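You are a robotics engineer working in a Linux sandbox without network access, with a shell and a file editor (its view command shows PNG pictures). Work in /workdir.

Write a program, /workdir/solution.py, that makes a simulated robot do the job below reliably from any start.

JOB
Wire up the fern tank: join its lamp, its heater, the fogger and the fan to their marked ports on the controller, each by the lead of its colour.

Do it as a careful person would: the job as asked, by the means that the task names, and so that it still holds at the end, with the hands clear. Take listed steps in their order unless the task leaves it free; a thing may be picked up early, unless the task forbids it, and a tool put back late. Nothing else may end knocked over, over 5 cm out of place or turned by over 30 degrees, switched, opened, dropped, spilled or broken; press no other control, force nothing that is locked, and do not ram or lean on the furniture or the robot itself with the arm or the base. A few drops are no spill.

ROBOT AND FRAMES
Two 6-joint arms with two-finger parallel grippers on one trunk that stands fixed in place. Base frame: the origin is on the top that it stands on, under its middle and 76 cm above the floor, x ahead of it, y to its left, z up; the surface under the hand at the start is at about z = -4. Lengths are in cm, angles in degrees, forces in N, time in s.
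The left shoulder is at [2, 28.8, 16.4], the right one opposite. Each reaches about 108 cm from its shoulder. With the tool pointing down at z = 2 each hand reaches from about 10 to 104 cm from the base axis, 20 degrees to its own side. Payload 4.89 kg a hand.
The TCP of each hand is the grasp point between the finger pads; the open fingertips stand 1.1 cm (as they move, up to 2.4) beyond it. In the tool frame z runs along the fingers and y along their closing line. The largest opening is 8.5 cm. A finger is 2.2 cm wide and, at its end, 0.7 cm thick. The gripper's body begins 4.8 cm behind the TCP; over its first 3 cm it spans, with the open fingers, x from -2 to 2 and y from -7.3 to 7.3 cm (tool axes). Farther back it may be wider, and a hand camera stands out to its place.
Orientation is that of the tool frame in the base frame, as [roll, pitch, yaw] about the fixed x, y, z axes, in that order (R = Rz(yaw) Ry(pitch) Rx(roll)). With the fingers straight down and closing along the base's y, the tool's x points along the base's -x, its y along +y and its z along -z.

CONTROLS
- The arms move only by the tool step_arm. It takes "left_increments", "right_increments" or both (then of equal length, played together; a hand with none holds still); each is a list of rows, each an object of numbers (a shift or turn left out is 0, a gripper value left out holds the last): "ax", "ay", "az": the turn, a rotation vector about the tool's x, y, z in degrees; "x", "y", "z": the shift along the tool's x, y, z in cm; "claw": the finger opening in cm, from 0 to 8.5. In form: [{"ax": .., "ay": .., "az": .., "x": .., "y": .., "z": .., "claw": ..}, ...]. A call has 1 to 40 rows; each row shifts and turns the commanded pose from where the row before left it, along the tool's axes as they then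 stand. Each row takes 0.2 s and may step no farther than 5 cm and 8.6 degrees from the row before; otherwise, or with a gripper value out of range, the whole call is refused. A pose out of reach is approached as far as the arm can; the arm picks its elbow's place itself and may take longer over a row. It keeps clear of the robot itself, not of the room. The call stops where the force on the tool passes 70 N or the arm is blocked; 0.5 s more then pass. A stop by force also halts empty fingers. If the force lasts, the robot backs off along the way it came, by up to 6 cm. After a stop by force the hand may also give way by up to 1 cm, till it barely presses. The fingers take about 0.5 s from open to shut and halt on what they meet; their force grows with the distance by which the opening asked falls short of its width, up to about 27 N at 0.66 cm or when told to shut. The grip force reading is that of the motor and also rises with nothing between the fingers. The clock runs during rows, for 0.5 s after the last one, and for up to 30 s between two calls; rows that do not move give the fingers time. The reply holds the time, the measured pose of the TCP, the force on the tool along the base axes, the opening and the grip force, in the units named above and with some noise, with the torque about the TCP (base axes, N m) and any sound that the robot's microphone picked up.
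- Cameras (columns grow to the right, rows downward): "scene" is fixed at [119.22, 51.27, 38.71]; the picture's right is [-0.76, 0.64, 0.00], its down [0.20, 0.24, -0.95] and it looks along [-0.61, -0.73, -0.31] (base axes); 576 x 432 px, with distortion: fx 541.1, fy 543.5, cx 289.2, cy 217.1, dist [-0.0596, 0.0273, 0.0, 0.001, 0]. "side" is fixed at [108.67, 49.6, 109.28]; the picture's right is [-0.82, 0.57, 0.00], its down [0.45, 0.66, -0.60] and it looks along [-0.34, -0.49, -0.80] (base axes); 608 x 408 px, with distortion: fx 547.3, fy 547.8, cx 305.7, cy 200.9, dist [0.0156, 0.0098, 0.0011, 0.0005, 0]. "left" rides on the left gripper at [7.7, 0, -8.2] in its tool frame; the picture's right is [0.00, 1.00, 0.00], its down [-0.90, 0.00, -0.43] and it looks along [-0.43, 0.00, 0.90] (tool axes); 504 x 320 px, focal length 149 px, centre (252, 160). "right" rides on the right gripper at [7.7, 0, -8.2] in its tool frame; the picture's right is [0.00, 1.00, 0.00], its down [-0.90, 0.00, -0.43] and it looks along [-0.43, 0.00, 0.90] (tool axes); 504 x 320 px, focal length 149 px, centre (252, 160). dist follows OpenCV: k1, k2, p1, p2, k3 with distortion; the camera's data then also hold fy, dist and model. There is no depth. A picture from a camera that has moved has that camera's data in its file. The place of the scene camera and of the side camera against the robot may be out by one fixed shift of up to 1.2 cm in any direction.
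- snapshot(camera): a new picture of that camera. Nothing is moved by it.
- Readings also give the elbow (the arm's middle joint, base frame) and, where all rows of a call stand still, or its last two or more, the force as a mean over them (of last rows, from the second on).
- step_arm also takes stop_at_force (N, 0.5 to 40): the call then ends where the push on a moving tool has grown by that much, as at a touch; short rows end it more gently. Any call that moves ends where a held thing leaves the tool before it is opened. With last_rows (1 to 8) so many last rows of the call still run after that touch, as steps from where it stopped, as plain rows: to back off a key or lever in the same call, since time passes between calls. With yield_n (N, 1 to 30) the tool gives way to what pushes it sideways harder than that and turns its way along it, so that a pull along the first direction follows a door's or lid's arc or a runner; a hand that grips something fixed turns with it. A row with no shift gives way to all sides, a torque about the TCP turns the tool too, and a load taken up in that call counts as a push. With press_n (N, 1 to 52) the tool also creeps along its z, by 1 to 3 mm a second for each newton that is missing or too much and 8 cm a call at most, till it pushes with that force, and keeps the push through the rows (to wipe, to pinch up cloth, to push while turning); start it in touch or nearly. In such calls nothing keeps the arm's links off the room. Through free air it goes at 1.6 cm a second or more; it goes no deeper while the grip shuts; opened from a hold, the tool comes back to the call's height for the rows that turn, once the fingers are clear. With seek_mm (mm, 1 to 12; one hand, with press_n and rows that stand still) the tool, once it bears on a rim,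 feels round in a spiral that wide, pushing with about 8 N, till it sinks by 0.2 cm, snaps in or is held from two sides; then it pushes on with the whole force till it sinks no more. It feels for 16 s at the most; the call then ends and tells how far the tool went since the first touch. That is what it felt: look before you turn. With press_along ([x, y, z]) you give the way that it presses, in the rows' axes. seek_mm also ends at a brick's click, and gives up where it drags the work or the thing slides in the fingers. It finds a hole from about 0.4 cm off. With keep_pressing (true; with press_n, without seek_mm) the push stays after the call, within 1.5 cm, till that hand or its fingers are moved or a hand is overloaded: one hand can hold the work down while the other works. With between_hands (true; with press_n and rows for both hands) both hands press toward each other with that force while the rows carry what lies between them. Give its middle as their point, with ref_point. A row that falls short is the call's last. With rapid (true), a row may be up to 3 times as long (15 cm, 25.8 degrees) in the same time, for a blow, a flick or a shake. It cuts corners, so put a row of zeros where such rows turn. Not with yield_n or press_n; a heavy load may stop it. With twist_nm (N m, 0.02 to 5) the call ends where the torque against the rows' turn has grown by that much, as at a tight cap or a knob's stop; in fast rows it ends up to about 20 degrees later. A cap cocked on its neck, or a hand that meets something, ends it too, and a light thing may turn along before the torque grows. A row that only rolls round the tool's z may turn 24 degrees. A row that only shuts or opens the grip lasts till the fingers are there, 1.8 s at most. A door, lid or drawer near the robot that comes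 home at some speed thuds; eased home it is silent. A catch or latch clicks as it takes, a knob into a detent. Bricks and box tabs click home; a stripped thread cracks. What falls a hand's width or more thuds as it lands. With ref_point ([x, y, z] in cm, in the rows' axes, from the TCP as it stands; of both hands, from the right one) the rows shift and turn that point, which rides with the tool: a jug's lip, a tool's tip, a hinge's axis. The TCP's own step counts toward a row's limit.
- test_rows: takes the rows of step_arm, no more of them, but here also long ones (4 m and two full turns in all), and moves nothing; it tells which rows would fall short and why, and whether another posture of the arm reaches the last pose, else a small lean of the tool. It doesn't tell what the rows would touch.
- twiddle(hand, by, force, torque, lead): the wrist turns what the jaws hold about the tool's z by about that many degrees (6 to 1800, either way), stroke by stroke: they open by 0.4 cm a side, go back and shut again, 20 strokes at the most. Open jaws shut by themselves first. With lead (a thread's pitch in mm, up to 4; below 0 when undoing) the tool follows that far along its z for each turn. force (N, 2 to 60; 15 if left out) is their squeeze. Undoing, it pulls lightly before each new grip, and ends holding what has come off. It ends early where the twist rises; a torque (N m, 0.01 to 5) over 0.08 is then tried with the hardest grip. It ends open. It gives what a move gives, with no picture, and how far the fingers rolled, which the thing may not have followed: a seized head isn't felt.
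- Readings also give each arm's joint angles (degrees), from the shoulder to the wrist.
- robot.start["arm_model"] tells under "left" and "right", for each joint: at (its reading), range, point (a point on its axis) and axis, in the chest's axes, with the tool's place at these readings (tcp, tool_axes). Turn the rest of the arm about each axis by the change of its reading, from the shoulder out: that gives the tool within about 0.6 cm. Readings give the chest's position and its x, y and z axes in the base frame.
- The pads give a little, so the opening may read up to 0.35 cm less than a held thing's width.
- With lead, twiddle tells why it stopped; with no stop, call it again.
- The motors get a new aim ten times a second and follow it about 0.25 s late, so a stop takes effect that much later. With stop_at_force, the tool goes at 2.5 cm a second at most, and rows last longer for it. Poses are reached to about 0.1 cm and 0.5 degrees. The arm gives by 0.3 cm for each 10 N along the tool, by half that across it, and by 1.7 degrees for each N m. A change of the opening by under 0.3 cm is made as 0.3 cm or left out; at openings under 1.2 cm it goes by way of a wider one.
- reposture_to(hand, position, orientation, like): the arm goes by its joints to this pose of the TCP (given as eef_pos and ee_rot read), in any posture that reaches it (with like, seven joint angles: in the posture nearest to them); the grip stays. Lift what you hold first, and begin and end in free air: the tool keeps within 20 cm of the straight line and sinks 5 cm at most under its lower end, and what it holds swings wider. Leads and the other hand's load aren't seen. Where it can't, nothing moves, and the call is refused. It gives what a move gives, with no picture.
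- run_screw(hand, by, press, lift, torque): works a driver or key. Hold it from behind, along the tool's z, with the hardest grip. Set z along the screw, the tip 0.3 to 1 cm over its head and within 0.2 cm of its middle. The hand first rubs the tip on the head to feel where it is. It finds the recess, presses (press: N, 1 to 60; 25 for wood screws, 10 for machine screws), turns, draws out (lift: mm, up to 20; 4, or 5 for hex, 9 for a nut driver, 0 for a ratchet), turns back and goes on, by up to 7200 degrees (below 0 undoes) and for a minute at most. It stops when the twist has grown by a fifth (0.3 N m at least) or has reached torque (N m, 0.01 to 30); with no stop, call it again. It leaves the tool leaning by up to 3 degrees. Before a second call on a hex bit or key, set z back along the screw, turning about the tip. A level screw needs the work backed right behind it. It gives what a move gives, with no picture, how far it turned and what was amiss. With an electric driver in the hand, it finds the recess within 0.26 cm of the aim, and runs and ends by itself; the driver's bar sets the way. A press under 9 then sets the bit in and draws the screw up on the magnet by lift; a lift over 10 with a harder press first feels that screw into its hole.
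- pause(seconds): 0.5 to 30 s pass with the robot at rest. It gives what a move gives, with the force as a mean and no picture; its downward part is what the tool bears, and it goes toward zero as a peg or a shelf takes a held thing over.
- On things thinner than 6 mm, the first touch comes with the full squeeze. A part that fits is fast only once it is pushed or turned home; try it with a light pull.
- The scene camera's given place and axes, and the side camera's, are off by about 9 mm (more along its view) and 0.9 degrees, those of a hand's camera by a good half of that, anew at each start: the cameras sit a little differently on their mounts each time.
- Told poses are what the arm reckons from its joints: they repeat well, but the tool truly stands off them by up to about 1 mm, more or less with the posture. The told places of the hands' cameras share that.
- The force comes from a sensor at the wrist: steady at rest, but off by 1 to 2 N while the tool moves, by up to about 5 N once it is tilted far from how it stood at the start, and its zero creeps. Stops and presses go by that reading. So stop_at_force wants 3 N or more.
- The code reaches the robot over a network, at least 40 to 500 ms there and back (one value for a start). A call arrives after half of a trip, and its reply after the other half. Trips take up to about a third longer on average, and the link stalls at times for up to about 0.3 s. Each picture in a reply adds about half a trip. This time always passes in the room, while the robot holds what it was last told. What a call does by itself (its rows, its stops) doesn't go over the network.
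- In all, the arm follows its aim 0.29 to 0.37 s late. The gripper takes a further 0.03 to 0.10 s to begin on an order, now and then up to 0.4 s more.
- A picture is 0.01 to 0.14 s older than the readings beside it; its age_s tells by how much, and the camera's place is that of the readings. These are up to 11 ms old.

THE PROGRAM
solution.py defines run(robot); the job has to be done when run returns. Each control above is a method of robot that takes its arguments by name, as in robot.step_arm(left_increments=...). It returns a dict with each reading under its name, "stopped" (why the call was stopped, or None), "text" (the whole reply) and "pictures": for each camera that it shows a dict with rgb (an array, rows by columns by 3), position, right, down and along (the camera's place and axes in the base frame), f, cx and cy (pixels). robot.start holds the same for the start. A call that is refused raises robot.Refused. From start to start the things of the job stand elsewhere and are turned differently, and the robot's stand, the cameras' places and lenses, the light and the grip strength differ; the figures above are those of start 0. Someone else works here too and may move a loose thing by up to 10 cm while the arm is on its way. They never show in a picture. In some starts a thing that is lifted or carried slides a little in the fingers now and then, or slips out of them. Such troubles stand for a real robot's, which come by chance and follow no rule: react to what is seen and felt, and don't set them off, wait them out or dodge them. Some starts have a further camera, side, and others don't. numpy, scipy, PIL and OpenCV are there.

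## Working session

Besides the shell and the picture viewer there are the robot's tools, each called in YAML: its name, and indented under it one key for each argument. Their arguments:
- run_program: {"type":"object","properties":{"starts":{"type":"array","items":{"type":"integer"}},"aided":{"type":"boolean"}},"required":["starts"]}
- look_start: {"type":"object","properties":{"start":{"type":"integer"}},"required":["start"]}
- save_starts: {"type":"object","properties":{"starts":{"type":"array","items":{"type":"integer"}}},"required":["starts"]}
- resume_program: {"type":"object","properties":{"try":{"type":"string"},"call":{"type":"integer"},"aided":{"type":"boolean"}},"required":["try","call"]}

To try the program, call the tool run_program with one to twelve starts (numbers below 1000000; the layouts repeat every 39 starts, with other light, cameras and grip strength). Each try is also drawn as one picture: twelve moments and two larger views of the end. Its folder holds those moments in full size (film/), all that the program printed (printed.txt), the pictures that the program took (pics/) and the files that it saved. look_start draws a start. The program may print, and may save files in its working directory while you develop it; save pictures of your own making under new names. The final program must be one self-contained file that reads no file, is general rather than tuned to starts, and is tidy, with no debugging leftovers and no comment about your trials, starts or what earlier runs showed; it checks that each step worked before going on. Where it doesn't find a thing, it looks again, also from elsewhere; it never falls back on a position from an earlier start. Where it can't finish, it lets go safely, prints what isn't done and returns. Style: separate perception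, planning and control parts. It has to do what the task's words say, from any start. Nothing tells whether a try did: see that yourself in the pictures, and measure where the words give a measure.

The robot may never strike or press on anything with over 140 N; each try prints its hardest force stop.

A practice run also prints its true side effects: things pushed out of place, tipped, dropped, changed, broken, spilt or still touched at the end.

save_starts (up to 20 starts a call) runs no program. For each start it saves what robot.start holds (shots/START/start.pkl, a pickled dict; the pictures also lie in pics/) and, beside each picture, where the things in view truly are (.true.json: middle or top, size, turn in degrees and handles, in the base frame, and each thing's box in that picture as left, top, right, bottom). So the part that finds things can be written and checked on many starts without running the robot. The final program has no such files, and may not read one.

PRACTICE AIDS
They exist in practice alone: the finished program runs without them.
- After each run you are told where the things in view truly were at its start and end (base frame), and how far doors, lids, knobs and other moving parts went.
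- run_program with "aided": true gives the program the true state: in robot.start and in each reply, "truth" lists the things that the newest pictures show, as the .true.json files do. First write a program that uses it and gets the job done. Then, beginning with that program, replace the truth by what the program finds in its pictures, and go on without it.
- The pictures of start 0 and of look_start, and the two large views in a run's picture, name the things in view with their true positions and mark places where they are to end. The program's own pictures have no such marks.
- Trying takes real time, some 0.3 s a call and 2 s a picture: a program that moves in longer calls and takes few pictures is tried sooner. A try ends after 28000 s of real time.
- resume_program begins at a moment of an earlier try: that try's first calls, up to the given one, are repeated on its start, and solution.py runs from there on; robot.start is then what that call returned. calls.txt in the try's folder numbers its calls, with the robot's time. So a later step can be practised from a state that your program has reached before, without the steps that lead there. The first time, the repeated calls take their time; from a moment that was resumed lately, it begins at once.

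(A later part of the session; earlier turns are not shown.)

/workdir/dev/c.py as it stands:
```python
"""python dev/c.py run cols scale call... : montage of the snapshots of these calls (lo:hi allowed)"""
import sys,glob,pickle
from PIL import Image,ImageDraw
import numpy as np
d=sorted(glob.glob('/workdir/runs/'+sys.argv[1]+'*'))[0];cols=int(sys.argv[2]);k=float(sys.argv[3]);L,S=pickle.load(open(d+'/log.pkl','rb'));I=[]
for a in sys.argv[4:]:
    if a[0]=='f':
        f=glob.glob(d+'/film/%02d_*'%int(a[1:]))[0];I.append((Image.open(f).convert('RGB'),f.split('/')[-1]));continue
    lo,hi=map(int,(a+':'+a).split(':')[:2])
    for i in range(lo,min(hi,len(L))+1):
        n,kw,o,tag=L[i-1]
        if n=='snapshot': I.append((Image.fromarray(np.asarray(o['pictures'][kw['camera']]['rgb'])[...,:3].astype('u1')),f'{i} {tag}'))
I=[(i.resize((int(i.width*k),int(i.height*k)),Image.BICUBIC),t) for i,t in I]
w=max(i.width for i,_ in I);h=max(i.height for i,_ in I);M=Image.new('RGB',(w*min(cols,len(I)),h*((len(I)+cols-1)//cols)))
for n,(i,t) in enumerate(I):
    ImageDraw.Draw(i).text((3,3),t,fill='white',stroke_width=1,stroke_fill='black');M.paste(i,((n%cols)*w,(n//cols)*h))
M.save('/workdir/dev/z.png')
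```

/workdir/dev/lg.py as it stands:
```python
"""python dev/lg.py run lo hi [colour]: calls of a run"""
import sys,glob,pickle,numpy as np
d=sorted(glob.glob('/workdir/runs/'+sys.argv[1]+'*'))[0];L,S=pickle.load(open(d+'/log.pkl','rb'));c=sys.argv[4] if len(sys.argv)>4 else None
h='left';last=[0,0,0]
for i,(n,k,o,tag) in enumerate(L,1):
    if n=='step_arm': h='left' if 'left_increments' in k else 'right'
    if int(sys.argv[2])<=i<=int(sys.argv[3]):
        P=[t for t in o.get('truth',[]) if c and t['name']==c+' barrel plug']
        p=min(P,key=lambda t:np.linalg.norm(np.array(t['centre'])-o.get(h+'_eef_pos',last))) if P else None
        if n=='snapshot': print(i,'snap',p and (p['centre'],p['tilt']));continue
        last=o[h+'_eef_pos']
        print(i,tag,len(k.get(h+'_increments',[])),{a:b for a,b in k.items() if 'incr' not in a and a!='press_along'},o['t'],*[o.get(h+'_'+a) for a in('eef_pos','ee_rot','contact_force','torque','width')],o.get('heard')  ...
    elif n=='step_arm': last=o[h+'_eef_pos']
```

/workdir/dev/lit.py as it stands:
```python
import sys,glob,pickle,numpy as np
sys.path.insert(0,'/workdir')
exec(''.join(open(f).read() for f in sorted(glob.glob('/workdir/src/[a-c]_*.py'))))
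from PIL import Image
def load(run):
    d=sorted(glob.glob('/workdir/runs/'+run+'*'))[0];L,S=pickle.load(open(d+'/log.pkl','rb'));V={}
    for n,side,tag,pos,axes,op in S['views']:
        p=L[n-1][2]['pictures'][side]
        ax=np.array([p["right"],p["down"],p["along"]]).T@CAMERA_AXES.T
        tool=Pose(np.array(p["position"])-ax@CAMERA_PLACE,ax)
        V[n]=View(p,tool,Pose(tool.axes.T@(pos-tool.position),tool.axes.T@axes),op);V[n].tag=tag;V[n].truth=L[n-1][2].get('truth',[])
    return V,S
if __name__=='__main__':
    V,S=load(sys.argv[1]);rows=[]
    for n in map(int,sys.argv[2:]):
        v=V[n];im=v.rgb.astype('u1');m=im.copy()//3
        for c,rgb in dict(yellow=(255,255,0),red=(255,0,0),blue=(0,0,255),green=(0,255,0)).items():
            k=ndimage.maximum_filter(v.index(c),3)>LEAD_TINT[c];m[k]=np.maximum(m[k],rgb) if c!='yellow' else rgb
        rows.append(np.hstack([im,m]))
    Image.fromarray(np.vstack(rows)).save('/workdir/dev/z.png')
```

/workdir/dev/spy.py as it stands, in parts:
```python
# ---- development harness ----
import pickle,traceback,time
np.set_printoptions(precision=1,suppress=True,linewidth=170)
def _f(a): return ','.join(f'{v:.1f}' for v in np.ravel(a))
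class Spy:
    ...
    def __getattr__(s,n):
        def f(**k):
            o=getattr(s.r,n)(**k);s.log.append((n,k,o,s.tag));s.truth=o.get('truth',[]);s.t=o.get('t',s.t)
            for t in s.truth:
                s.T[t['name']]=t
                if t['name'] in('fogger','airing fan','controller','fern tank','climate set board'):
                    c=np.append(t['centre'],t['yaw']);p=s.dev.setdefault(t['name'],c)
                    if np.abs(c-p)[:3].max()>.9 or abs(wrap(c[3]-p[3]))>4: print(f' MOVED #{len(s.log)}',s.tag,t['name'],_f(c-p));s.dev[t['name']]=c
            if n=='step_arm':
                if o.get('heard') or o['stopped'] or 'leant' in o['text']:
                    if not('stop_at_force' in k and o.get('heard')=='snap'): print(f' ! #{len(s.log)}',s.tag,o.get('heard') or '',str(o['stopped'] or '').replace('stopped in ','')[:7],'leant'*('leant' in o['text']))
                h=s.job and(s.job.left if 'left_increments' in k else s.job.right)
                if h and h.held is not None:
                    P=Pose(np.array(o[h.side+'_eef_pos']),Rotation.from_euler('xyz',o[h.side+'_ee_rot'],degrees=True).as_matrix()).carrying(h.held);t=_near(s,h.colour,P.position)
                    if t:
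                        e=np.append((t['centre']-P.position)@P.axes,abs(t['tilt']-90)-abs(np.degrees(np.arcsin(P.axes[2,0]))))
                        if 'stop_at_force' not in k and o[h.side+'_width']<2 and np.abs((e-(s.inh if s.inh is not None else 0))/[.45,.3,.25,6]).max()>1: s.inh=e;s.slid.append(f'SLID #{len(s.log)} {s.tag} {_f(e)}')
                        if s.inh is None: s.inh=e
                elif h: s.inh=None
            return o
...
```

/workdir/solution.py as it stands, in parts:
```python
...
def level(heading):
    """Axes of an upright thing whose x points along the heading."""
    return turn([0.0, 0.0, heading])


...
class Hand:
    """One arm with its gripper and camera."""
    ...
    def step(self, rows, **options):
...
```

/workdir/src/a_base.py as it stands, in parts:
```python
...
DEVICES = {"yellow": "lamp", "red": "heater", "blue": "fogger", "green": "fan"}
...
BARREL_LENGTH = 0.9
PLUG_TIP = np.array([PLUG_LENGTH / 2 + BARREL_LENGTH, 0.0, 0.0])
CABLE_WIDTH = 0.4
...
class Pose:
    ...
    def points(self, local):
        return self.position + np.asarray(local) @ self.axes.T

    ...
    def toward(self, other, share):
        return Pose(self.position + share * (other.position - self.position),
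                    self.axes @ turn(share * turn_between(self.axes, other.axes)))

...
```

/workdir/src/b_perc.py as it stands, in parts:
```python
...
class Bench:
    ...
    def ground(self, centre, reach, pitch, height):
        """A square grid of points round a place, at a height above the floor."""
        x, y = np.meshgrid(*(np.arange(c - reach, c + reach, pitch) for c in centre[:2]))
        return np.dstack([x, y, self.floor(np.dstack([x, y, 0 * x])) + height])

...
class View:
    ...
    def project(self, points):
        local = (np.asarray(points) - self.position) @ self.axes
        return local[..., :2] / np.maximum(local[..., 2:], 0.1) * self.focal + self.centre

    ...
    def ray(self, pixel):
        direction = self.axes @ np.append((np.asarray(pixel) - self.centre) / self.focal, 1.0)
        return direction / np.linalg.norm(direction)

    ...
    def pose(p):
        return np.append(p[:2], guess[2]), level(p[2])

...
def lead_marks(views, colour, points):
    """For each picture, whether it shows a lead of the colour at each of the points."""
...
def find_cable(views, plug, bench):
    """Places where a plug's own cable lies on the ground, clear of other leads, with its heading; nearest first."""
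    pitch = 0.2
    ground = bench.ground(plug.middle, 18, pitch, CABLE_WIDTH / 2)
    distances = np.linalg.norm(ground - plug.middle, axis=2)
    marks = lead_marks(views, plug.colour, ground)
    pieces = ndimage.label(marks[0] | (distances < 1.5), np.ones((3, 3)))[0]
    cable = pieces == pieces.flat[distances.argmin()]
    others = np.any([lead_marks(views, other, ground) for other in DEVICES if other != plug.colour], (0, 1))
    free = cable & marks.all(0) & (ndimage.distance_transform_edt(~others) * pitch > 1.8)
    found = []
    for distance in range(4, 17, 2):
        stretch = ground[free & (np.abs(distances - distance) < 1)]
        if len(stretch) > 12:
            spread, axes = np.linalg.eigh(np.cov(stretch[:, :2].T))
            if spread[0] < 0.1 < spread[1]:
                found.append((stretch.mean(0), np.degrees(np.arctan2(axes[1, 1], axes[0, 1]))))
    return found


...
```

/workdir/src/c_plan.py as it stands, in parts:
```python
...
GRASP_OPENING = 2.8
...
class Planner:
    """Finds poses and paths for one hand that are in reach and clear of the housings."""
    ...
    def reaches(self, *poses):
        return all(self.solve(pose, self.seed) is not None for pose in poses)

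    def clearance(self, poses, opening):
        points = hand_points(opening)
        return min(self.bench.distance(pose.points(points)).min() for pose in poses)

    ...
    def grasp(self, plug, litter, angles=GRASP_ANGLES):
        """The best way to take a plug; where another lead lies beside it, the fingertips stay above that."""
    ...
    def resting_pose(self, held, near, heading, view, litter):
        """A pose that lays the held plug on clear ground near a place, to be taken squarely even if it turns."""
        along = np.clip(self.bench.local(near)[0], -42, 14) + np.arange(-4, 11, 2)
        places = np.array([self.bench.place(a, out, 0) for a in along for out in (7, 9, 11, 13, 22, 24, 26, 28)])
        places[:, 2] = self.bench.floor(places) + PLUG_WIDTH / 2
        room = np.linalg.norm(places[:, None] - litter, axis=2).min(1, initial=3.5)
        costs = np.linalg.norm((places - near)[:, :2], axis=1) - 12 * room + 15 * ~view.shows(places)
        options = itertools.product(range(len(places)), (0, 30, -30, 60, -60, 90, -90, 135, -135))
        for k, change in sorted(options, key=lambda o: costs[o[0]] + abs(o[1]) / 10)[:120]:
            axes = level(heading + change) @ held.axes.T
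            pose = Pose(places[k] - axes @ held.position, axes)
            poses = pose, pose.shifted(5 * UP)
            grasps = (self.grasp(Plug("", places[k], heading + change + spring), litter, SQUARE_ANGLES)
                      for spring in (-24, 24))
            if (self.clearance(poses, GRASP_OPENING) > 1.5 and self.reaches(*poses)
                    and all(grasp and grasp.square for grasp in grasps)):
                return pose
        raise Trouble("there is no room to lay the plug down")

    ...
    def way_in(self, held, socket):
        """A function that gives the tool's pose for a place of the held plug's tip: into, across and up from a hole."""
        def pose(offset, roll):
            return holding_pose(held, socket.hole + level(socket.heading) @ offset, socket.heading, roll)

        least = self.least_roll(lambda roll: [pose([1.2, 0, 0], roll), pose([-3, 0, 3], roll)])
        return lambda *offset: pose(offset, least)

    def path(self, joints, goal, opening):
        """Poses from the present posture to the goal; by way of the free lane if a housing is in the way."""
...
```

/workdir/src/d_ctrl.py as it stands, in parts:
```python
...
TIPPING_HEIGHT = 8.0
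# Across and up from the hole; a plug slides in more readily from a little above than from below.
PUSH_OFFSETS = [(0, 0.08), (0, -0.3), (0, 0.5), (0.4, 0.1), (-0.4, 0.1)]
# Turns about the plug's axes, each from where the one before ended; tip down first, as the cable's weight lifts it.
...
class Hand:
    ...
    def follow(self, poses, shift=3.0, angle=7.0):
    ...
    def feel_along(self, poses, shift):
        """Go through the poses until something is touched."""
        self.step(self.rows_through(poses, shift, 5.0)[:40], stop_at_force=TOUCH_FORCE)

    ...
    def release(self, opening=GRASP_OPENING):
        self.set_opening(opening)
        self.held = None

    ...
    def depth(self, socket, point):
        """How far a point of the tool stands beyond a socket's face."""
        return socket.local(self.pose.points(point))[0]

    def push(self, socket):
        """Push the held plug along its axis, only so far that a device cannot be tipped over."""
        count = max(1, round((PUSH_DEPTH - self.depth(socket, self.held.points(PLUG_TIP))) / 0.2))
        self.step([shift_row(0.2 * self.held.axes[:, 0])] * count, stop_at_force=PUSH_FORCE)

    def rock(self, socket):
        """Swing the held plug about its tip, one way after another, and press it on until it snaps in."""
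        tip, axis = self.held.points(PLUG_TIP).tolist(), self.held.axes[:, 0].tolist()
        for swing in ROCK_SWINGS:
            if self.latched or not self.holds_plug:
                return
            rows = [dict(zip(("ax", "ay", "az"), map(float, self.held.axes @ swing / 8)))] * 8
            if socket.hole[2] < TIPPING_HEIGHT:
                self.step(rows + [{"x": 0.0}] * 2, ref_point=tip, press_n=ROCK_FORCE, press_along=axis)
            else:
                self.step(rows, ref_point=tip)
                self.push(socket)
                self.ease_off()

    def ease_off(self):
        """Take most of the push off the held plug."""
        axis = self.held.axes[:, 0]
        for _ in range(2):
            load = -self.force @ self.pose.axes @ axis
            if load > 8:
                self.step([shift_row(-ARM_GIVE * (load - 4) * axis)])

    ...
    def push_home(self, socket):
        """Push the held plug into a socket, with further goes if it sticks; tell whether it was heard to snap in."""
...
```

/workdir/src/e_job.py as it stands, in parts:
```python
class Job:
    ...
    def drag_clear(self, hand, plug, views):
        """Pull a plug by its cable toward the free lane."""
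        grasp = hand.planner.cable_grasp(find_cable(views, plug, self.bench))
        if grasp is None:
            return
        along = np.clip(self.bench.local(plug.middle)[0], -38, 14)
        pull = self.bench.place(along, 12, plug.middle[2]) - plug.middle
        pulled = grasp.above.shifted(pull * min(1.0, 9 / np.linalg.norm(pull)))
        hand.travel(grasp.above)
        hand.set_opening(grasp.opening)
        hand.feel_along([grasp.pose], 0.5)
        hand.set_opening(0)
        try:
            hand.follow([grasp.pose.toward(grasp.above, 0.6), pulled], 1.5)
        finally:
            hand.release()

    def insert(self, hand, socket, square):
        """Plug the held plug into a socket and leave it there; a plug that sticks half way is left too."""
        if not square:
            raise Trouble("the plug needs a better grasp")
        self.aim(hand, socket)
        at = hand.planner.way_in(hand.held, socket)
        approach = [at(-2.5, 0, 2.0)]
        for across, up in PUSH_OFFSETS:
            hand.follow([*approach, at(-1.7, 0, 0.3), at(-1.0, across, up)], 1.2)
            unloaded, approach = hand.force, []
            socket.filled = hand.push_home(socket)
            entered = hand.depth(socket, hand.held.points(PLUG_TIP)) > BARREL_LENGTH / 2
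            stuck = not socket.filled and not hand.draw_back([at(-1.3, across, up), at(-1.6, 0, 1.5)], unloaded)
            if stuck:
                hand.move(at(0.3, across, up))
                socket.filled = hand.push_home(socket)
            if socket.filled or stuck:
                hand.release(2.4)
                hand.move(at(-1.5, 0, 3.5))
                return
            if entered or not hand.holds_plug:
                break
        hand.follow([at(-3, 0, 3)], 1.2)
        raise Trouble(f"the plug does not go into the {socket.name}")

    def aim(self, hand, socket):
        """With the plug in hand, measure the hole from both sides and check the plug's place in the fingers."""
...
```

```bash
cd /workdir; cat > dev/ed.py <<'EOF'
def sub(path, old, new):
    s = open(path).read()
    assert s.count(old) == 1, (path, old, s.count(old))
    open(path, "w").write(s.replace(old, new))
EOF
python - <<'EOF'
import sys; sys.path.insert(0,'dev')
from ed import sub
sub("src/d_ctrl.py", '''PUSH_OFFSETS = [(0, 0.08), (0, -0.3), (0, 0.5), (0.4, 0.1), (-0.4, 0.1)]''',
'''PUSH_OFFSETS = [(0, 0.08), (0, -0.25), (0, 0.45), (0.33, -0.1), (-0.33, -0.1), (0.33, 0.27), (-0.33, 0.27)]''')
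sub("src/d_ctrl.py", '''            self.push(socket)
        self.rock(socket)
        self.ease_off()
''', '''            self.push(socket)
        # Pressing on the rim of a high socket would only tilt the device.
        if socket.hole[2] < TIPPING_HEIGHT or self.depth(socket, self.held.points(PLUG_TIP)) > BARREL_LENGTH / 2:
            self.rock(socket)
        self.ease_off()
''')
sub("src/e_job.py", '''        self.aim(hand, socket)
        at = hand.planner.way_in(hand.held, socket)
        approach = [at(-2.5, 0, 2.0)]
        for across, up in PUSH_OFFSETS:
            hand.follow([*approach, at(-1.7, 0, 0.3), at(-1.0, across, up)], 1.2)
            unloaded, approach = hand.force, []
            socket.filled = hand.push_home(socket)
            entered = hand.depth(socket, hand.held.points(PLUG_TIP)) > BARREL_LENGTH / 2
''', '''        for across, up in PUSH_OFFSETS:
            self.aim(hand, socket)
            at = hand.planner.way_in(hand.held, socket)
            hand.follow([at(-2.5, 0, 2.0), at(-1.7, 0, 0.3), at(-1.0, across, up)], 1.2)
            unloaded = hand.force
            socket.filled = hand.push_home(socket)
''')
sub("src/e_job.py", '''            if entered or not hand.holds_plug:
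                break
        hand.follow([at(-3, 0, 3)], 1.2)
''', '''            hand.follow([at(-3, 0, 3)], 1.2)
''')
sub("src/e_job.py", '''        try:
            hand.follow([grasp.pose.toward(grasp.above, 0.6), pulled], 1.5)
        finally:
            hand.release()
''', '''        hand.feel_along([grasp.pose.toward(grasp.above, 0.6), pulled], 0.5)
        hand.release()
''')
sub("src/b_perc.py", '''    ground = bench.ground(plug.middle, 18, pitch, CABLE_WIDTH / 2)
    distances = np.linalg.norm(ground - plug.middle, axis=2)
    marks = lead_marks(views, plug.colour, ground)
    pieces = ndimage.label(marks[0] | (distances < 1.5), np.ones((3, 3)))[0]
    cable = pieces == pieces.flat[distances.argmin()]
    others = np.any([lead_marks(views, other, ground) for other in DEVICES if other != plug.colour], (0, 1))
    free = cable & marks.all(0) & (ndimage.distance_transform_edt(~others) * pitch > 1.8)
    found = []
    for distance in range(4, 17, 2):
''', '''    ground = bench.ground(plug.middle, 26, pitch, CABLE_WIDTH / 2)
    distances = np.linalg.norm(ground - plug.middle, axis=2)
    marks = lead_marks(views, plug.colour, ground)
    cable = np.zeros_like(marks[0])
    for view, mark in zip(views, marks):
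        aside = np.linalg.norm(np.cross(ground - plug.middle, view.ray(view.project(plug.middle))), axis=2)
        pieces = ndimage.label(mark | (aside < 1.5), np.ones((3, 3)))[0]
        cable |= pieces == pieces.flat[aside.argmin()]
    others = np.any([lead_marks(views, other, ground) for other in DEVICES if other != plug.colour], (0, 1))
    free = cable & marks.all(0) & (ndimage.distance_transform_edt(~others) * pitch > 1.8)
    found = []
    for distance in range(4, 25, 2):
''')
EOF
grep -n "exec\|import" dev/lit.py | head; python dev/t_cab.py | head -18
```

```text
1:import sys,glob,pickle,numpy as np
3:exec(''.join(open(f).read() for f in sorted(glob.glob('/workdir/src/[a-c]_*.py'))))
4:from PIL import Image
173 [(array([18.4,  4.6,  0. ]), -97, 2.4)]
   cable [(array([20.7,  4.9, -2.8]), 90), (array([20.2,  9.3, -2.8]), 112), (array([19. , 12. , -2.8]), 111), (array([18.2, 14.1, -2.8]), 118), (array([16.8, 16. , -2.8]), 135), (array([14.4, 17.6, -3.4]), 165), (array([10.2, 17.7, -3.4]), -170), (array([ 6.1, 16.8, -2.9]), -161)]
   grasp [19.3 10.2 -0.3]
178 [(array([19. ,  3.8, -0.7]), -99, 1.6)]
   cable [(array([20.8,  5.7, -2.8]), 92), (array([20.2,  9.1, -2.8]), 110), (array([19.1, 11.5, -2.8]), 116), (array([18.4, 13.5, -2.8]), 115), (array([17.3, 15.5, -2.8]), 131), (array([15.4, 17.1, -3. ]), 152), (array([11.9, 17.8, -3.7]), -175), (array([ 7.4, 17.1, -3.1]), -163)]
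   grasp [19.1 10.3 -0.4]
388 [(array([19.1,  3.8, -0.7]), -87, 1.6)]
   cable [(array([20.5,  4.5, -2.8]), 100), (array([17.8, 15.8, -2.8]), 107), (array([17.5, 17.3, -3.1]), 95), (array([17. , 19.4, -3.8]), 117), (array([15.4, 21.3, -3.8]), 144)]
   grasp [17.3 14.6 -0.3]
495 [(array([20.7,  4.7, -2.3]), -129, 0.0)]
   cable [(array([23.6,  7.4, -2.8]), 63), (array([24.3,  9.4, -2.8]), 82), (array([24.8, 11.5, -2.8]), 79), (array([25.4, 13.5, -2.8]), 68), (array([26.1, 15.4, -2.8]), 74), (array([26.6, 17.2, -3.1]), 57), (array([26.5, 19.5, -3.8]), 118), (array([23.8, 22.3, -3.8]), 141), (array([23. , 24. , -3.8]), 129)]
   grasp [21.4 24.2 -1.4]
519 [(array([21.6,  3.2, -2.3]), -122, 0.0)]
   cable [(array([25.4, 10.2, -2.8]), 88), (array([25.9, 12.2, -2.8]), 70), (array([26.6, 14.1, -2.8]), 74), (array([26.8, 16.2, -2.8]), 95), (array([27.3, 18.3, -3.7]), 115), (array([24.7, 20.8, -3.8]), 153), (array([22.1, 23.1, -3.8]), 133), (array([20.8, 25.1, -3.8]), 130), (array([19.5, 27. , -3.8]), 128)]
   grasp [23.  21.  -1.4]
534 [(array([21.5,  3.1, -2.3]), -125, 0.0)]
   cable [(array([24.9,  8. , -2.8]), 86), (array([25.2, 10.1, -2.8]), 85), (array([25.8, 12.1, -2.8]), 70), (array([26.5, 14. , -2.8]), 76), (array([26.8, 16. , -2.8]), 98), (array([27. , 18.1, -3.6]), 94), (array([24.6, 20.8, -3.8]), 152)]
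   grasp [22.9 21.  -1.4]
```

```bash
cd /workdir; python - <<'EOF'
import sys; sys.path.insert(0,'dev')
from ed import sub
sub("src/c_plan.py", '''            if (self.clearance(poses, GRASP_OPENING) > 1.5 and self.reaches(*poses)
                    and all(grasp and grasp.square for grasp in grasps)):
''', '''            room_ahead = self.bench.distance(places[k] + 6 * level(heading + change)[:, 0])
            if (room_ahead > 2 and self.clearance(poses, GRASP_OPENING) > 1.5 and self.reaches(*poses)
                    and all(grasp and grasp.square for grasp in grasps)):
''')
sub("src/c_plan.py", '''to be taken squarely even if it turns."""''', '''to be taken squarely even if it shifts."""''')
EOF
cat > dev/fault4.py <<'EOF'

# ---- aim bias and drops at the tank (development only) ----
_run2=run
def run(robot):
    rng=np.random.default_rng(int(abs(robot.start['left_eef_pos'][0]*100+robot.start['right_eef_pos'][1]*1000))+SEED)
    way=Planner.way_in;bias={}
    def way2(p,held,s):
        if s.name not in bias:
            a=rng.uniform(0,2*np.pi);bias[s.name]=(rng.random()<(P_BIAS_TANK if s.device=='tank' else P_BIAS))*rng.uniform(.25,.45)*np.array([np.cos(a),np.sin(a)])
            if bias[s.name].any(): print(' BIAS',s.name,np.round(bias[s.name],2).tolist())
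        at=way(p,held,s);return lambda a,b,c:at(a,b+bias[s.name][0],c+bias[s.name][1])
    Planner.way_in=way2
    push=Hand.push_home;done=set()
    def push2(h,s):
        if s.name not in done and rng.random()<P_FALL.get(s.name,0):
            print(f' FALL #{len(SPY.log)}',s.name);held,h.held=h.held,None;h.step([{'claw':2.2}]);h.step([{'claw':0.}]);h.held=held
        done.add(s.name)
        return push(h,s)
    Hand.push_home=push2
    _run2(robot)
EOF
cat > dev/mk4 <<'EOF'
#!/bin/bash
cd /workdir; (cat src/[a-e]_*.py dev/spy.py; echo "$1"; cat dev/fault4.py) > solution.py; python -c "import solution"
EOF
chmod +x dev/mk4
python - <<'EOF'
s=open('/workdir/dev/spy.py').read()
s=s.replace("""if not('stop_at_force' in k and o.get('heard')=='snap'): print(""","""if not('stop_at_force' in k and o.get('heard')=='snap') and not(QUIET and s.tag=='insert' and o.get('heard') in(None,'snap') and 'leant' not in o['text']): print(""").replace("import pickle,traceback,time","import pickle,traceback,time\nQUIET=False")
open('/workdir/dev/spy.py','w').write(s)
EOF
awk 'length>120{print FILENAME": "FNR}' src/*.py; dev/mk4 "SEED=1;QUIET=True;P_BIAS_TANK=1;P_BIAS=.3;P_FALL={}"; mkdir -p old/src_058; cp src/*.py old/src_058
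```

```text
(no output)
```

run_program:
  starts: [1021,652,653,654,655,656]
  aided: true

```text
start 1021: the program ran to its end; ended at 1738 s after 936 calls; force stops 0; side effects: none; picture: runs/058_start1021/film.png
truly, at the start (base frame, cm): blue lead middle [66.9, -17.7, -2.7]; blue barrel plug middle [93.0, -17.3, -2.3], turned 81.0 degrees; blue barrel plug middle [40.8, -18.0, -2.3], turned -78.0 degrees; yellow lead middle [70.9, -14.2, -2.7]; yellow barrel plug middle [96.9, -13.9, -2.3], turned 85.0 degrees; yellow barrel plug middle [44.8, -14.6, -2.3], turned -78.0 degrees; green lead middle [66.8, -10.8, -2.7]; green barrel plug middle [92.9, -10.5, -2.3], turned 88.0 degrees; green barrel plug middle [40.7, -11.2, -2.3], turned -80.0 degrees; red lead middle [70.7, -7.4, -2.7]; red barrel plug middle [96.8, -7.1, -2.3], turned 87.0 degrees; red barrel plug middle [44.7, -7.8, -2.3], turned -75.0 degrees; airing fan middle [36.5, -27.3, 3.9], turned -179.0 degrees; fogger middle [49.0, -27.1, 6.0], turned -179.0 degrees; climate set board middle [68.9, -18.8, -1.2], turned -179.0 degrees
truly, at the end (base frame, cm): blue lead middle [63.8, -10.0, -1.6]; blue barrel plug middle [79.2, -21.8, 0.4], turned 180.0 degrees; blue barrel plug middle [48.9, -21.7, 0.0], turned 179.0 degrees; yellow lead middle [92.8, -8.5, -2.5]; yellow barrel plug middle [97.2, -20.7, -2.3], turned 93.0 degrees; yellow barrel plug middle [83.7, -21.9, 0.4], turned 176.0 degrees; green lead middle [53.4, -10.9, -1.8]; green barrel plug middle [70.2, -21.8, 0.4], turned -144.0 degrees; green barrel plug middle [36.4, -21.6, 0.0], turned 24.0 degrees; red lead middle [83.9, -8.6, -2.1]; red barrel plug middle [93.8, -21.4, -0.4], turned -5.0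 degrees; red barrel plug middle [74.7, -21.8, 0.4], turned 19.0 degrees; fern tank middle [99.3, -27.8, 6.5], turned -179.0 degrees; dial middle [125.0, -41.0, 16.8], turned to 0.0 degrees (shut 0.0, open 355.0); kitchen timer middle [125.0, -41.0, 13.7], turned -180.0 degrees; yellow t-shirt middle [93.0, -46.0, -0.8], its own corners (two of the hem, then the upper outer ends) [[92.5, -38.1, -3.9], [93.3, -45.3, -3.9], [83.1, -50.9, -3.9], [100.6, -40.5, -3.9]], the middle of its top edge [90.7, -54.3, -3.5], 20% lying open
truly, parts that move: dial turns from 0 (shut) to 355 (open) degrees: 0 at the start, 0 to 0 on the way, 0 at the end; kitchen scale tare button slides from 0 (shut) to 2 (open) mm: -0 at the start, -0 to -0 on the way, -0 at the end
 BIAS heater [-0.43, 0.09]
Taking the red lead again: the plug does not go into the heater.
 MOVED #201 insert fern tank -0.1,-0.9,0.0,-1.0
 MOVED #248 insert controller -0.1,-0.9,0.0,-1.0
Taking the red lead again: the plug does not go into the heater.
 MOVED #309 insert climate set board 0.0,-1.0,0.0,-1.0
 BIAS lamp [0.27, 0.35]
 MOVED #416 insert fern tank 0.0,-1.0,0.2,360.0
 ! #439 insert thud  
Taking the yellow lead again: the plug does not go into the lamp.
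 DRAG #456
Taking the yellow lead again: the plug could not be taken where it lay.
 ! #464 pick  row 17  
Taking the yellow lead again: the fingers missed the plug.
 ! #475 pick  row 17  
Taking the yellow lead again: the fingers missed the plug.
 ! #486 pick  row 16  
Taking the yellow lead again: the fingers missed the plug.
 ! #497 pick  row 17  
Taking the yellow lead again: the fingers missed the plug.
 ! #508 pick  row 16  
Taking the yellow lead again: the fingers missed the plug.
Taking the yellow lead again: the plug needs a better grasp.
 BIAS controller's lamp port [0.03, 0.3]
 MOVED #691 insert fogger -0.1,-1.0,0.0,359.0
Taking the yellow lead again: the plug needs a better grasp.
 ! #719 lay_down  row 7 ( 
Taking the yellow lead again: the plug has slid in the fingers.
 ! #774 lay_down  row 7 ( 
Taking the yellow lead again: the plug needs a better grasp.
 ! #832 insert thud  
Taking the yellow lead again: the fingers missed the plug.
Taking the yellow lead again: the fingers missed the plug.
Taking the yellow lead again: the plug is no longer where it lay.
Taking the yellow lead again: the fingers missed the plug.
Taking the yellow lead again: the plug is no longer where it lay.
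Taking the yellow lead again: the plug is no longer where it lay.
Taking the yellow lead again: the plug is no longer where it lay.
Not done: no plug in the lamp.
end 1737.6 s 936 calls; filled 7

start 652: the program ran to its end; ended at 501 s after 261 calls; force stops 0; side effects: none; picture: runs/058_start652/film.png
truly, at the start (base frame, cm): blue lead middle [62.3, -16.6, -2.7]; blue barrel plug middle [88.3, -17.9, -2.3], turned 78.0 degrees; blue barrel plug middle [36.2, -15.4, -2.3], turned -81.0 degrees; yellow lead middle [66.5, -13.4, -2.7]; yellow barrel plug middle [92.5, -14.7, -2.3], turned 81.0 degrees; yellow barrel plug middle [40.4, -12.2, -2.3], turned -81.0 degrees; green lead middle [62.6, -9.8, -2.7]; green barrel plug middle [88.7, -11.1, -2.3], turned 85.0 degrees; green barrel plug middle [36.6, -8.6, -2.3], turned -84.0 degrees; red lead middle [66.8, -6.6, -2.7]; red barrel plug middle [92.8, -7.9, -2.3], turned 83.0 degrees; red barrel plug middle [40.7, -5.4, -2.3], turned -78.0 degrees; fogger middle [43.9, -25.0, 6.0], turned 177.0 degrees; airing fan middle [31.4, -24.4, 3.9], turned 177.0 degrees; climate set board middle [64.2, -17.9, -1.2], turned 177.0 degrees; controller middle [71.8, -26.3, 0.5], turned 177.0 degrees
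truly, at the end (base frame, cm): blue lead middle [59.4, -7.6, -1.5]; blue barrel plug middle [74.4, -20.0, 0.4], turned 178.0 degrees; blue barrel plug middle [44.1, -18.6, 0.0], turned 178.0 degrees; yellow lead middle [86.0, -8.4, 2.9]; yellow barrel plug middle [89.1, -20.7, 13.4], turned -6.0 degrees; yellow barrel plug middle [78.9, -20.2, 0.4], turned 129.0 degrees; green lead middle [49.2, -8.1, -1.7]; green barrel plug middle [65.4, -19.6, 0.4], turned -133.0 degrees; green barrel plug middle [31.7, -18.0, 0.0], turned -80.0 degrees; red lead middle [78.6, -7.3, -1.8]; red barrel plug middle [89.1, -20.7, -0.4], turned -7.0 degrees; red barrel plug middle [69.9, -19.8, 0.4], turned 11.0 degrees; fern tank middle [94.3, -27.4, 6.5], turned 177.0 degrees; dial middle [120.0, -41.0, 16.8], turned to 0.0 degrees (shut 0.0, open 355.0); kitchen timer middle [120.0, -41.0, 13.7], turned -180.0 degrees; yellow t-shirt middle [87.9, -46.0, -0.8], its own corners (two of the hem, then the upper outer ends) [[87.5, -38.1, -3.9], [88.3, -45.3, -3.9], [78.1, -50.9, -3.9], [95.6, -40.5, -3.9]], the middle of its top edge [85.7, -54.4, -3.5], 20% lying open
truly, parts that move: dial turns from 0 (shut) to 355 (open) degrees: 0 at the start, 0 to 0 on the way, 0 at the end
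 BIAS heater [0.22, -0.27]
 BIAS lamp [0.04, -0.25]
Taking the yellow lead again: the plug needs a better grasp.
 BIAS fogger [-0.27, 0.16]
All four leads are plugged in at both ends.
end 501.1 s 261 calls; filled 8

start 653: the program ran to its end; ended at 749 s after 424 calls; force stops 0; side effects: none; picture: runs/058_start653/film.png
truly, at the start (base frame, cm): blue lead middle [62.9, -16.3, -2.7]; blue barrel plug middle [89.0, -17.1, -2.3], turned 79.0 degrees; blue barrel plug middle [36.9, -15.5, -2.3], turned -80.0 degrees; yellow lead middle [67.1, -12.9, -2.7]; yellow barrel plug middle [93.1, -13.8, -2.3], turned 82.0 degrees; yellow barrel plug middle [41.0, -12.2, -2.3], turned -80.0 degrees; green lead middle [63.1, -9.4, -2.7]; green barrel plug middle [89.2, -10.3, -2.3], turned 86.0 degrees; green barrel plug middle [37.1, -8.7, -2.3], turned -83.0 degrees; red lead middle [67.2, -6.2, -2.7]; red barrel plug middle [93.3, -7.0, -2.3], turned 84.0 degrees; red barrel plug middle [41.2, -5.4, -2.3], turned -77.0 degrees; airing fan middle [32.2, -24.5, 3.9], turned 178.0 degrees; fogger middle [44.7, -24.9, 6.0], turned 178.0 degrees; climate set board middle [64.9, -17.5, -1.2], turned 178.0 degrees; controller middle [72.7, -25.8, 0.5], turned 178.0 degrees
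truly, at the end (base frame, cm): blue lead middle [60.2, -7.7, -1.6]; blue barrel plug middle [75.1, -19.9, 0.4], turned 179.0 degrees; blue barrel plug middle [44.9, -19.0, 0.0], turned 178.0 degrees; yellow lead middle [86.1, -8.0, 2.6]; yellow barrel plug middle [89.7, -20.1, 13.3], turned -9.0 degrees; yellow barrel plug middle [79.6, -20.0, 0.3], turned 54.0 degrees; green lead middle [49.8, -8.4, -1.7]; green barrel plug middle [66.1, -19.6, 0.4], turned -75.0 degrees; green barrel plug middle [32.4, -18.6, 0.0], turned -103.0 degrees; red lead middle [79.0, -6.9, -2.0]; red barrel plug middle [89.7, -20.0, -0.4], turned -10.0 degrees; red barrel plug middle [70.6, -19.8, 0.4], turned 106.0 degrees; fern tank middle [95.1, -26.6, 6.5], turned 179.0 degrees; dial middle [120.0, -41.0, 16.8], turned to 0.0 degrees (shut 0.0, open 355.0); kitchen timer middle [120.0, -41.0, 13.7], turned -180.0 degrees; yellow t-shirt middle [88.0, -46.0, -0.8], its own corners (two of the hem, then the upper outer ends) [[87.5, -38.1, -3.9], [88.3, -45.3, -3.9], [78.1, -50.9, -3.9], [95.6, -40.5, -3.9]], the middle of its top edge [85.7, -54.3, -3.5], 20% lying open
truly, parts that move: dial turns from 0 (shut) to 355 (open) degrees: 0 at the start, 0 to 0 on the way, 0 at the end
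 BIAS heater [0.4, 0.05]
 BIAS lamp [-0.33, 0.2]
Taking the yellow lead again: the plug does not go into the lamp.
 ! #154 lay_down  row 7 ( 
 BIAS controller's lamp port [0.07, 0.33]
 BIAS controller's heater port [-0.18, -0.34]
 BIAS fan [-0.04, -0.37]
All four leads are plugged in at both ends.
end 748.9 s 424 calls; filled 8

start 654: the program ran to its end; ended at 614 s after 283 calls; force stops 0; side effects: none; picture: runs/058_start654/film.png
truly, at the start (base frame, cm): blue lead middle [65.5, -18.0, -2.7]; blue barrel plug middle [91.6, -18.0, -2.3], turned 77.0 degrees; blue barrel plug middle [39.4, -18.0, -2.3], turned -77.0 degrees; yellow lead middle [69.5, -14.5, -2.7]; yellow barrel plug middle [95.6, -14.6, -2.3], turned 79.0 degrees; yellow barrel plug middle [43.4, -14.6, -2.3], turned -77.0 degrees; green lead middle [65.5, -11.1, -2.7]; green barrel plug middle [91.6, -11.2, -2.3], turned 84.0 degrees; green barrel plug middle [39.4, -11.2, -2.3], turned -79.0 degrees; red lead middle [69.5, -7.8, -2.7]; red barrel plug middle [95.6, -7.8, -2.3], turned 84.0 degrees; red barrel plug middle [43.4, -7.8, -2.3], turned -72.0 degrees; airing fan middle [35.0, -27.2, 3.9], turned -180.0 degrees; fogger middle [47.5, -27.2, 6.0], turned -180.0 degrees; climate set board middle [67.5, -19.2, -1.2], turned -180.0 degrees; plant guide card middle [-12.1, -23.3, 6.8], turned 82.0 degrees
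truly, at the end (base frame, cm): blue lead middle [62.5, -9.1, -1.5]; blue barrel plug middle [77.8, -20.9, 0.4], turned -180.0 degrees; blue barrel plug middle [47.5, -20.9, 0.0], turned 180.0 degrees; yellow lead middle [89.2, -8.1, 3.9]; yellow barrel plug middle [92.5, -20.9, 13.4], turned -1.0 degrees; yellow barrel plug middle [82.3, -20.9, 0.4], turned -180.0 degrees; green lead middle [52.2, -10.1, -1.7]; green barrel plug middle [68.8, -20.9, 0.4], turned -17.0 degrees; green barrel plug middle [35.1, -20.8, 0.1], turned -73.0 degrees; red lead middle [81.1, -8.1, -1.8]; red barrel plug middle [92.5, -20.9, -0.4], turned -2.0 degrees; red barrel plug middle [73.3, -20.9, 0.4], turned 95.0 degrees; fern tank middle [98.0, -27.3, 6.5], turned 180.0 degrees; dial middle [125.0, -41.0, 16.8], turned to 0.0 degrees (shut 0.0, open 355.0); kitchen timer middle [125.0, -41.0, 13.7], turned -180.0 degrees; yellow t-shirt middle [93.0, -46.0, -0.8], its own corners (two of the hem, then the upper outer ends) [[92.5, -38.1, -3.9], [93.3, -45.3, -3.9], [83.1, -50.9, -3.9], [100.6, -40.5, -3.9]], the middle of its top edge [90.7, -54.3, -3.5], 20% lying open
truly, parts that move: kitchen scale tare button slides from 0 (shut) to 2 (open) mm: -0 at the start, -0 to -0 on the way, -0 at the end; dial turns from 0 (shut) to 355 (open) degrees: 0 at the start, 0 to 0 on the way, 0 at the end
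 BIAS heater [0.14, 0.24]
 BIAS lamp [0.17, -0.23]
Taking the yellow lead again: the plug needs a better grasp.
 BIAS fan [0.23, -0.17]
All four leads are plugged in at both ends.
end 613.4 s 283 calls; filled 8

start 655: the program ran to its end; ended at 558 s after 310 calls; force stops 0; side effects: none; picture: runs/058_start655/film.png
truly, at the start (base frame, cm): blue lead middle [65.5, -18.0, -2.7]; blue barrel plug middle [91.6, -18.0, -2.3], turned 77.0 degrees; blue barrel plug middle [39.4, -18.0, -2.3], turned -77.0 degrees; yellow lead middle [69.5, -14.5, -2.7]; yellow barrel plug middle [95.6, -14.6, -2.3], turned 79.0 degrees; yellow barrel plug middle [43.4, -14.6, -2.3], turned -77.0 degrees; green lead middle [65.5, -11.1, -2.7]; green barrel plug middle [91.6, -11.2, -2.3], turned 84.0 degrees; green barrel plug middle [39.4, -11.2, -2.3], turned -79.0 degrees; red lead middle [69.5, -7.8, -2.7]; red barrel plug middle [95.6, -7.8, -2.3], turned 84.0 degrees; red barrel plug middle [43.4, -7.8, -2.3], turned -72.0 degrees; airing fan middle [35.0, -27.2, 3.9], turned -180.0 degrees; fogger middle [47.5, -27.2, 6.0], turned -180.0 degrees; climate set board middle [67.5, -19.2, -1.2], turned -180.0 degrees; controller middle [75.5, -27.2, 0.5], turned -180.0 degrees
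truly, at the end (base frame, cm): blue lead middle [62.6, -9.2, -1.6]; blue barrel plug middle [77.8, -20.9, 0.4], turned 180.0 degrees; blue barrel plug middle [47.5, -20.9, 0.0], turned 180.0 degrees; yellow lead middle [88.8, -8.8, 2.7]; yellow barrel plug middle [92.5, -20.9, 13.3], turned -6.0 degrees; yellow barrel plug middle [82.3, -20.9, 0.4], turned 175.0 degrees; green lead middle [52.4, -10.1, -1.7]; green barrel plug middle [68.8, -20.9, 0.4], turned -167.0 degrees; green barrel plug middle [35.0, -20.9, 0.0], turned 11.0 degrees; red lead middle [81.5, -8.0, -1.8]; red barrel plug middle [92.5, -20.8, -0.4], turned -3.0 degrees; red barrel plug middle [73.3, -20.9, 0.4], turned 165.0 degrees; fern tank middle [98.0, -27.3, 6.5], turned 180.0 degrees; dial middle [125.0, -41.0, 16.8], turned to 0.0 degrees (shut 0.0, open 355.0); kitchen timer middle [125.0, -41.0, 13.7], turned -180.0 degrees; yellow t-shirt middle [93.0, -46.0, -0.8], its own corners (two of the hem, then the upper outer ends) [[92.5, -38.1, -3.9], [93.3, -45.3, -3.9], [83.1, -50.9, -3.9], [100.6, -40.5, -3.9]], the middle of its top edge [90.7, -54.3, -3.5], 20% lying open
truly, parts that move: dial turns from 0 (shut) to 355 (open) degrees: 0 at the start, 0 to 0 on the way, 0 at the end
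 BIAS heater [0.21, 0.21]
 BIAS lamp [0.31, -0.11]
Taking the yellow lead again: the plug needs a better grasp.
All four leads are plugged in at both ends.
end 557.9 s 310 calls; filled 8

start 656: the program ran to its end; ended at 796 s after 372 calls; force stops 1, the hardest at 70 N; side effects: none; picture: runs/058_start656/film.png
truly, at the start (base frame, cm): blue lead middle [65.5, -18.0, -2.7]; blue barrel plug middle [91.6, -18.0, -2.3], turned 40.0 degrees; blue barrel plug middle [39.4, -18.0, -2.3], turned -64.0 degrees; yellow lead middle [69.5, -14.5, -2.7]; yellow barrel plug middle [95.6, -14.6, -2.3], turned 61.0 degrees; yellow barrel plug middle [43.4, -14.6, -2.3], turned -56.0 degrees; green lead middle [65.5, -11.2, -2.7]; green barrel plug middle [91.6, -11.2, -2.3], turned 73.0 degrees; green barrel plug middle [39.4, -11.2, -2.3], turned -39.0 degrees; red lead middle [69.5, -7.8, -2.7]; red barrel plug middle [95.6, -7.8, -2.3], turned 80.0 degrees; red barrel plug middle [43.4, -7.8, -2.3], turned -19.0 degrees; fogger middle [47.7, -26.8, 6.0], turned 177.0 degrees; airing fan middle [35.0, -27.2, 3.9], turned -180.0 degrees; climate set board middle [67.5, -19.2, -1.2], turned -180.0 degrees; controller middle [75.5, -27.2, 0.5], turned -180.0 degrees
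truly, at the end (base frame, cm): blue lead middle [62.9, -9.2, -1.6]; blue barrel plug middle [77.8, -21.2, 0.4], turned -180.0 degrees; blue barrel plug middle [48.1, -20.9, 0.0], turned 179.0 degrees; yellow lead middle [89.0, -9.1, 2.9]; yellow barrel plug middle [92.6, -21.2, 13.4], turned -3.0 degrees; yellow barrel plug middle [82.3, -21.2, 0.4], turned -177.0 degrees; green lead middle [52.1, -10.4, -1.7]; green barrel plug middle [68.8, -21.2, 0.4], turned -149.0 degrees; green barrel plug middle [35.0, -21.1, 0.0], turned -105.0 degrees; red lead middle [81.4, -8.3, -1.8]; red barrel plug middle [92.5, -21.2, -0.4], turned -3.0 degrees; red barrel plug middle [73.3, -21.2, 0.4], turned 19.0 degrees; fern tank middle [98.0, -27.6, 6.5], turned 180.0 degrees; dial middle [125.0, -41.0, 16.8], turned to 0.0 degrees (shut 0.0, open 355.0); kitchen timer middle [125.0, -41.0, 13.7], turned -180.0 degrees; yellow t-shirt middle [92.9, -46.0, -0.8], its own corners (two of the hem, then the upper outer ends) [[92.5, -38.1, -3.9], [93.3, -45.3, -3.9], [83.1, -50.9, -3.9], [100.6, -40.5, -3.9]], the middle of its top edge [90.7, -54.4, -3.5], 20% lying open
truly, parts that move: dial turns from 0 (shut) to 355 (open) degrees: 0 at the start, 0 to 0 on the way, 0 at the end
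 BIAS heater [-0.11, 0.27]
 BIAS lamp [-0.24, 0.17]
Taking the yellow lead again: the plug needs a better grasp.
 BIAS controller's lamp port [0.25, -0.04]
 ! #279 pick  row 1 ( 
Taking the blue lead again: the fingers missed the plug.
 DRAG #291
Taking the blue lead again: the plug could not be taken where it lay.
 BIAS controller's fogger port [-0.1, 0.28]
 BIAS fan [-0.28, 0.34]
All four leads are plugged in at both ends.
end 795.9 s 372 calls; filled 8
```

```bash
cd /workdir; python dev/lg.py 058_start656 270 296 blue | cut -c1-230; grep -n "#2[5-9]\|#30" runs/058_start656/notes.txt; python dev/c.py 058_start656 3 0.9 268:300
```

```text
270 insert 5 {} 579.6 [68.82, -17.31, 5.8] [179.7, 29.8, 90.0] [-0.4, -2.1, -0.3] [0.19, -0.05, 0.05] 2.35    ([91.6, -18.3, -2.3], 90)
271 find 10 {} 582.7 [47.52, -12.94, 8.04] [180.0, 12.2, 90.2] [-0.5, 0.0, 1.1] [0.01, -0.06, 0.02] 2.35    ([39.5, -18.2, -2.3], 90)
272 snap ([39.5, -18.2, -2.3], 90)
273 find 6 {} 585.4 [37.58, -12.9, 7.97] [180.0, 12.1, 90.3] [0.2, -0.7, 1.5] [0.11, 0.03, 0.02] 2.35    ([39.5, -18.2, -2.3], 90)
274 snap ([39.5, -18.2, -2.3], 90)
275 pick 12 {} 589.9 [40.2, -16.57, 4.51] [168.6, 29.4, 18.8] [-1.2, -1.1, 0.5] [0.13, -0.13, 0.03] 2.35    ([39.5, -18.2, -2.3], 90)
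276 pick 1 {} 591.3 [40.19, -16.57, 4.5] [168.6, 29.4, 18.8] [-1.2, -0.8, 0.3] [0.08, -0.12, 0.04] 3.16    ([39.5, -18.2, -2.3], 90)
277 snap ([39.5, -18.2, -2.3], 90)
278 pick 18 {'stop_at_force': 5.0} 596.5 [40.58, -17.22, -0.02] [168.6, 29.4, 18.8] [-0.5, -1.4, 0.6] [0.18, -0.06, -0.02] 3.16    ([39.5, -18.2, -2.3], 90)
279 pick 1 {} 597.7 [40.69, -17.4, 0.13] [167.8, 29.5, 18.6] [-2.0, -2.4, -0.2] [0.26, -0.18, 0.0] 0.0   stopped in row 1 (left hand): the force on the tool passed its limit at 70 N (the readings ([40.1, -21.2, -2.3], 90)
280 pick 1 {} 599.1 [40.69, -17.4, 0.15] [168.2, 29.5, 18.7] [-2.0, -2.4, 0.1] [0.27, -0.2, 0.0] 2.79    ([40.1, -21.2, -2.3], 90)
281 pick 5 {} 601.1 [40.23, -16.54, 4.49] [168.2, 29.5, 18.7] [-0.9, -2.5, -0.4] [0.24, -0.04, -0.08] 2.79    ([40.1, -21.2, -2.3], 90)
282 find 12 {} 604.5 [44.45, -12.89, 7.97] [179.8, 11.9, 90.2] [-1.0, -0.2, 0.2] [0.01, -0.14, 0.05] 2.79    ([40.1, -21.2, -2.3], 90)
283 snap ([40.1, -21.2, -2.3], 90)
284 find 6 {} 607.3 [34.52, -12.95, 8.06] [-179.9, 12.1, 89.9] [0.2, -0.6, -0.2] [0.07, 0.03, 0.01] 2.79    ([40.1, -21.2, -2.3], 90)
285 snap ([40.1, -21.2, -2.3], 90)
286 drag_clear 12 {} 612.3 [46.96, -17.81, 4.11] [-179.8, 45.0, 35.2] [-1.9, -2.9, -0.7] [0.22, -0.06, -0.08] 2.79    ([40.1, -21.2, -2.3], 90)
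287 drag_clear 1 {} 613.5 [46.95, -17.81, 4.1] [-179.8, 44.9, 35.2] [-2.2, -2.8, -1.0] [0.2, -0.07, -0.07] 2.79    ([40.1, -21.2, -2.3], 90)
288 drag_clear 12 {'stop_at_force': 5.0} 616.9 [47.06, -17.96, -0.49] [-179.7, 45.0, 34.8] [-1.6, -2.4, -0.3] [0.19, -0.05, -0.06] 2.79    ([40.1, -21.2, -2.3], 90)
289 drag_clear 1 {} 618.3 [47.05, -17.97, -0.49] [-179.8, 44.9, 34.8] [-1.6, -2.2, -0.1] [0.19, -0.08, -0.04] 0.24    ([40.1, -21.3, -2.3], 90)
290 drag_clear 26 {'stop_at_force': 5.0} 624.7 [47.21, -8.79, 4.14] [179.8, 45.0, 34.4] [-2.1, -2.6, -0.8] [0.2, -0.1, -0.08] 0.24    ([41.3, -12.2, -1.4], 49)
291 drag_clear 1 {} 626.5 [47.21, -8.78, 4.14] [179.5, 45.0, 34.3] [-2.4, -2.5, -0.4] [0.23, -0.13, -0.04] 2.86    ([40.3, -12.2, -2.3], 90)
292 find 12 {} 630.0 [45.04, -12.97, 8.01] [-179.9, 12.0, 89.9] [-0.4, -0.1, 1.4] [0.03, -0.06, 0.02] 2.86    ([40.3, -12.2, -2.3], 90)
293 snap ([40.3, -12.2, -2.3], 90)
294 find 6 {} 632.7 [35.09, -12.9, 7.98] [180.0, 12.0, 89.9] [0.2, -0.7, 0.7] [0.11, 0.04, 0.01] 2.86    ([40.3, -12.2, -2.3], 90)
295 snap ([40.3, -12.2, -2.3], 90)
296 pick 12 {} 637.1 [41.4, -11.27, 4.29] [180.0, 30.2, 29.2] [-1.6, -1.6, 0.0] [0.18, -0.15, -0.02] 2.86    ([40.3, -12.2, -2.3], 90)
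20:#253 546s laid -42.0,13.0,-2.4
21:#257 552s found green -15.0,13.2 -64 sc 0.85 ('0.2,-0.2,0.1', 90)
22:#262 564s held True -0.1,-0.0,2.4 1.33 0.3,-0.1,-0.0,-0.0
23:#270 580s in controller's fan port ('-1.1,-0.1,0.1', 90)
24:#274 585s found blue -36.1,4.0 -179 sc 0.85 ('-0.0,0.3,0.1', 90)
25:#285 607s found blue -35.5,1.0 -158 sc 0.77 ('0.1,0.2,0.1', 90)
26:#295 633s found blue -35.2,10.0 -151 sc 0.86 ('0.2,0.2,0.1', 90)
27:#300 646s held True -0.1,0.0,2.5 1.33 0.2,0.1,-0.0,-0.5
```

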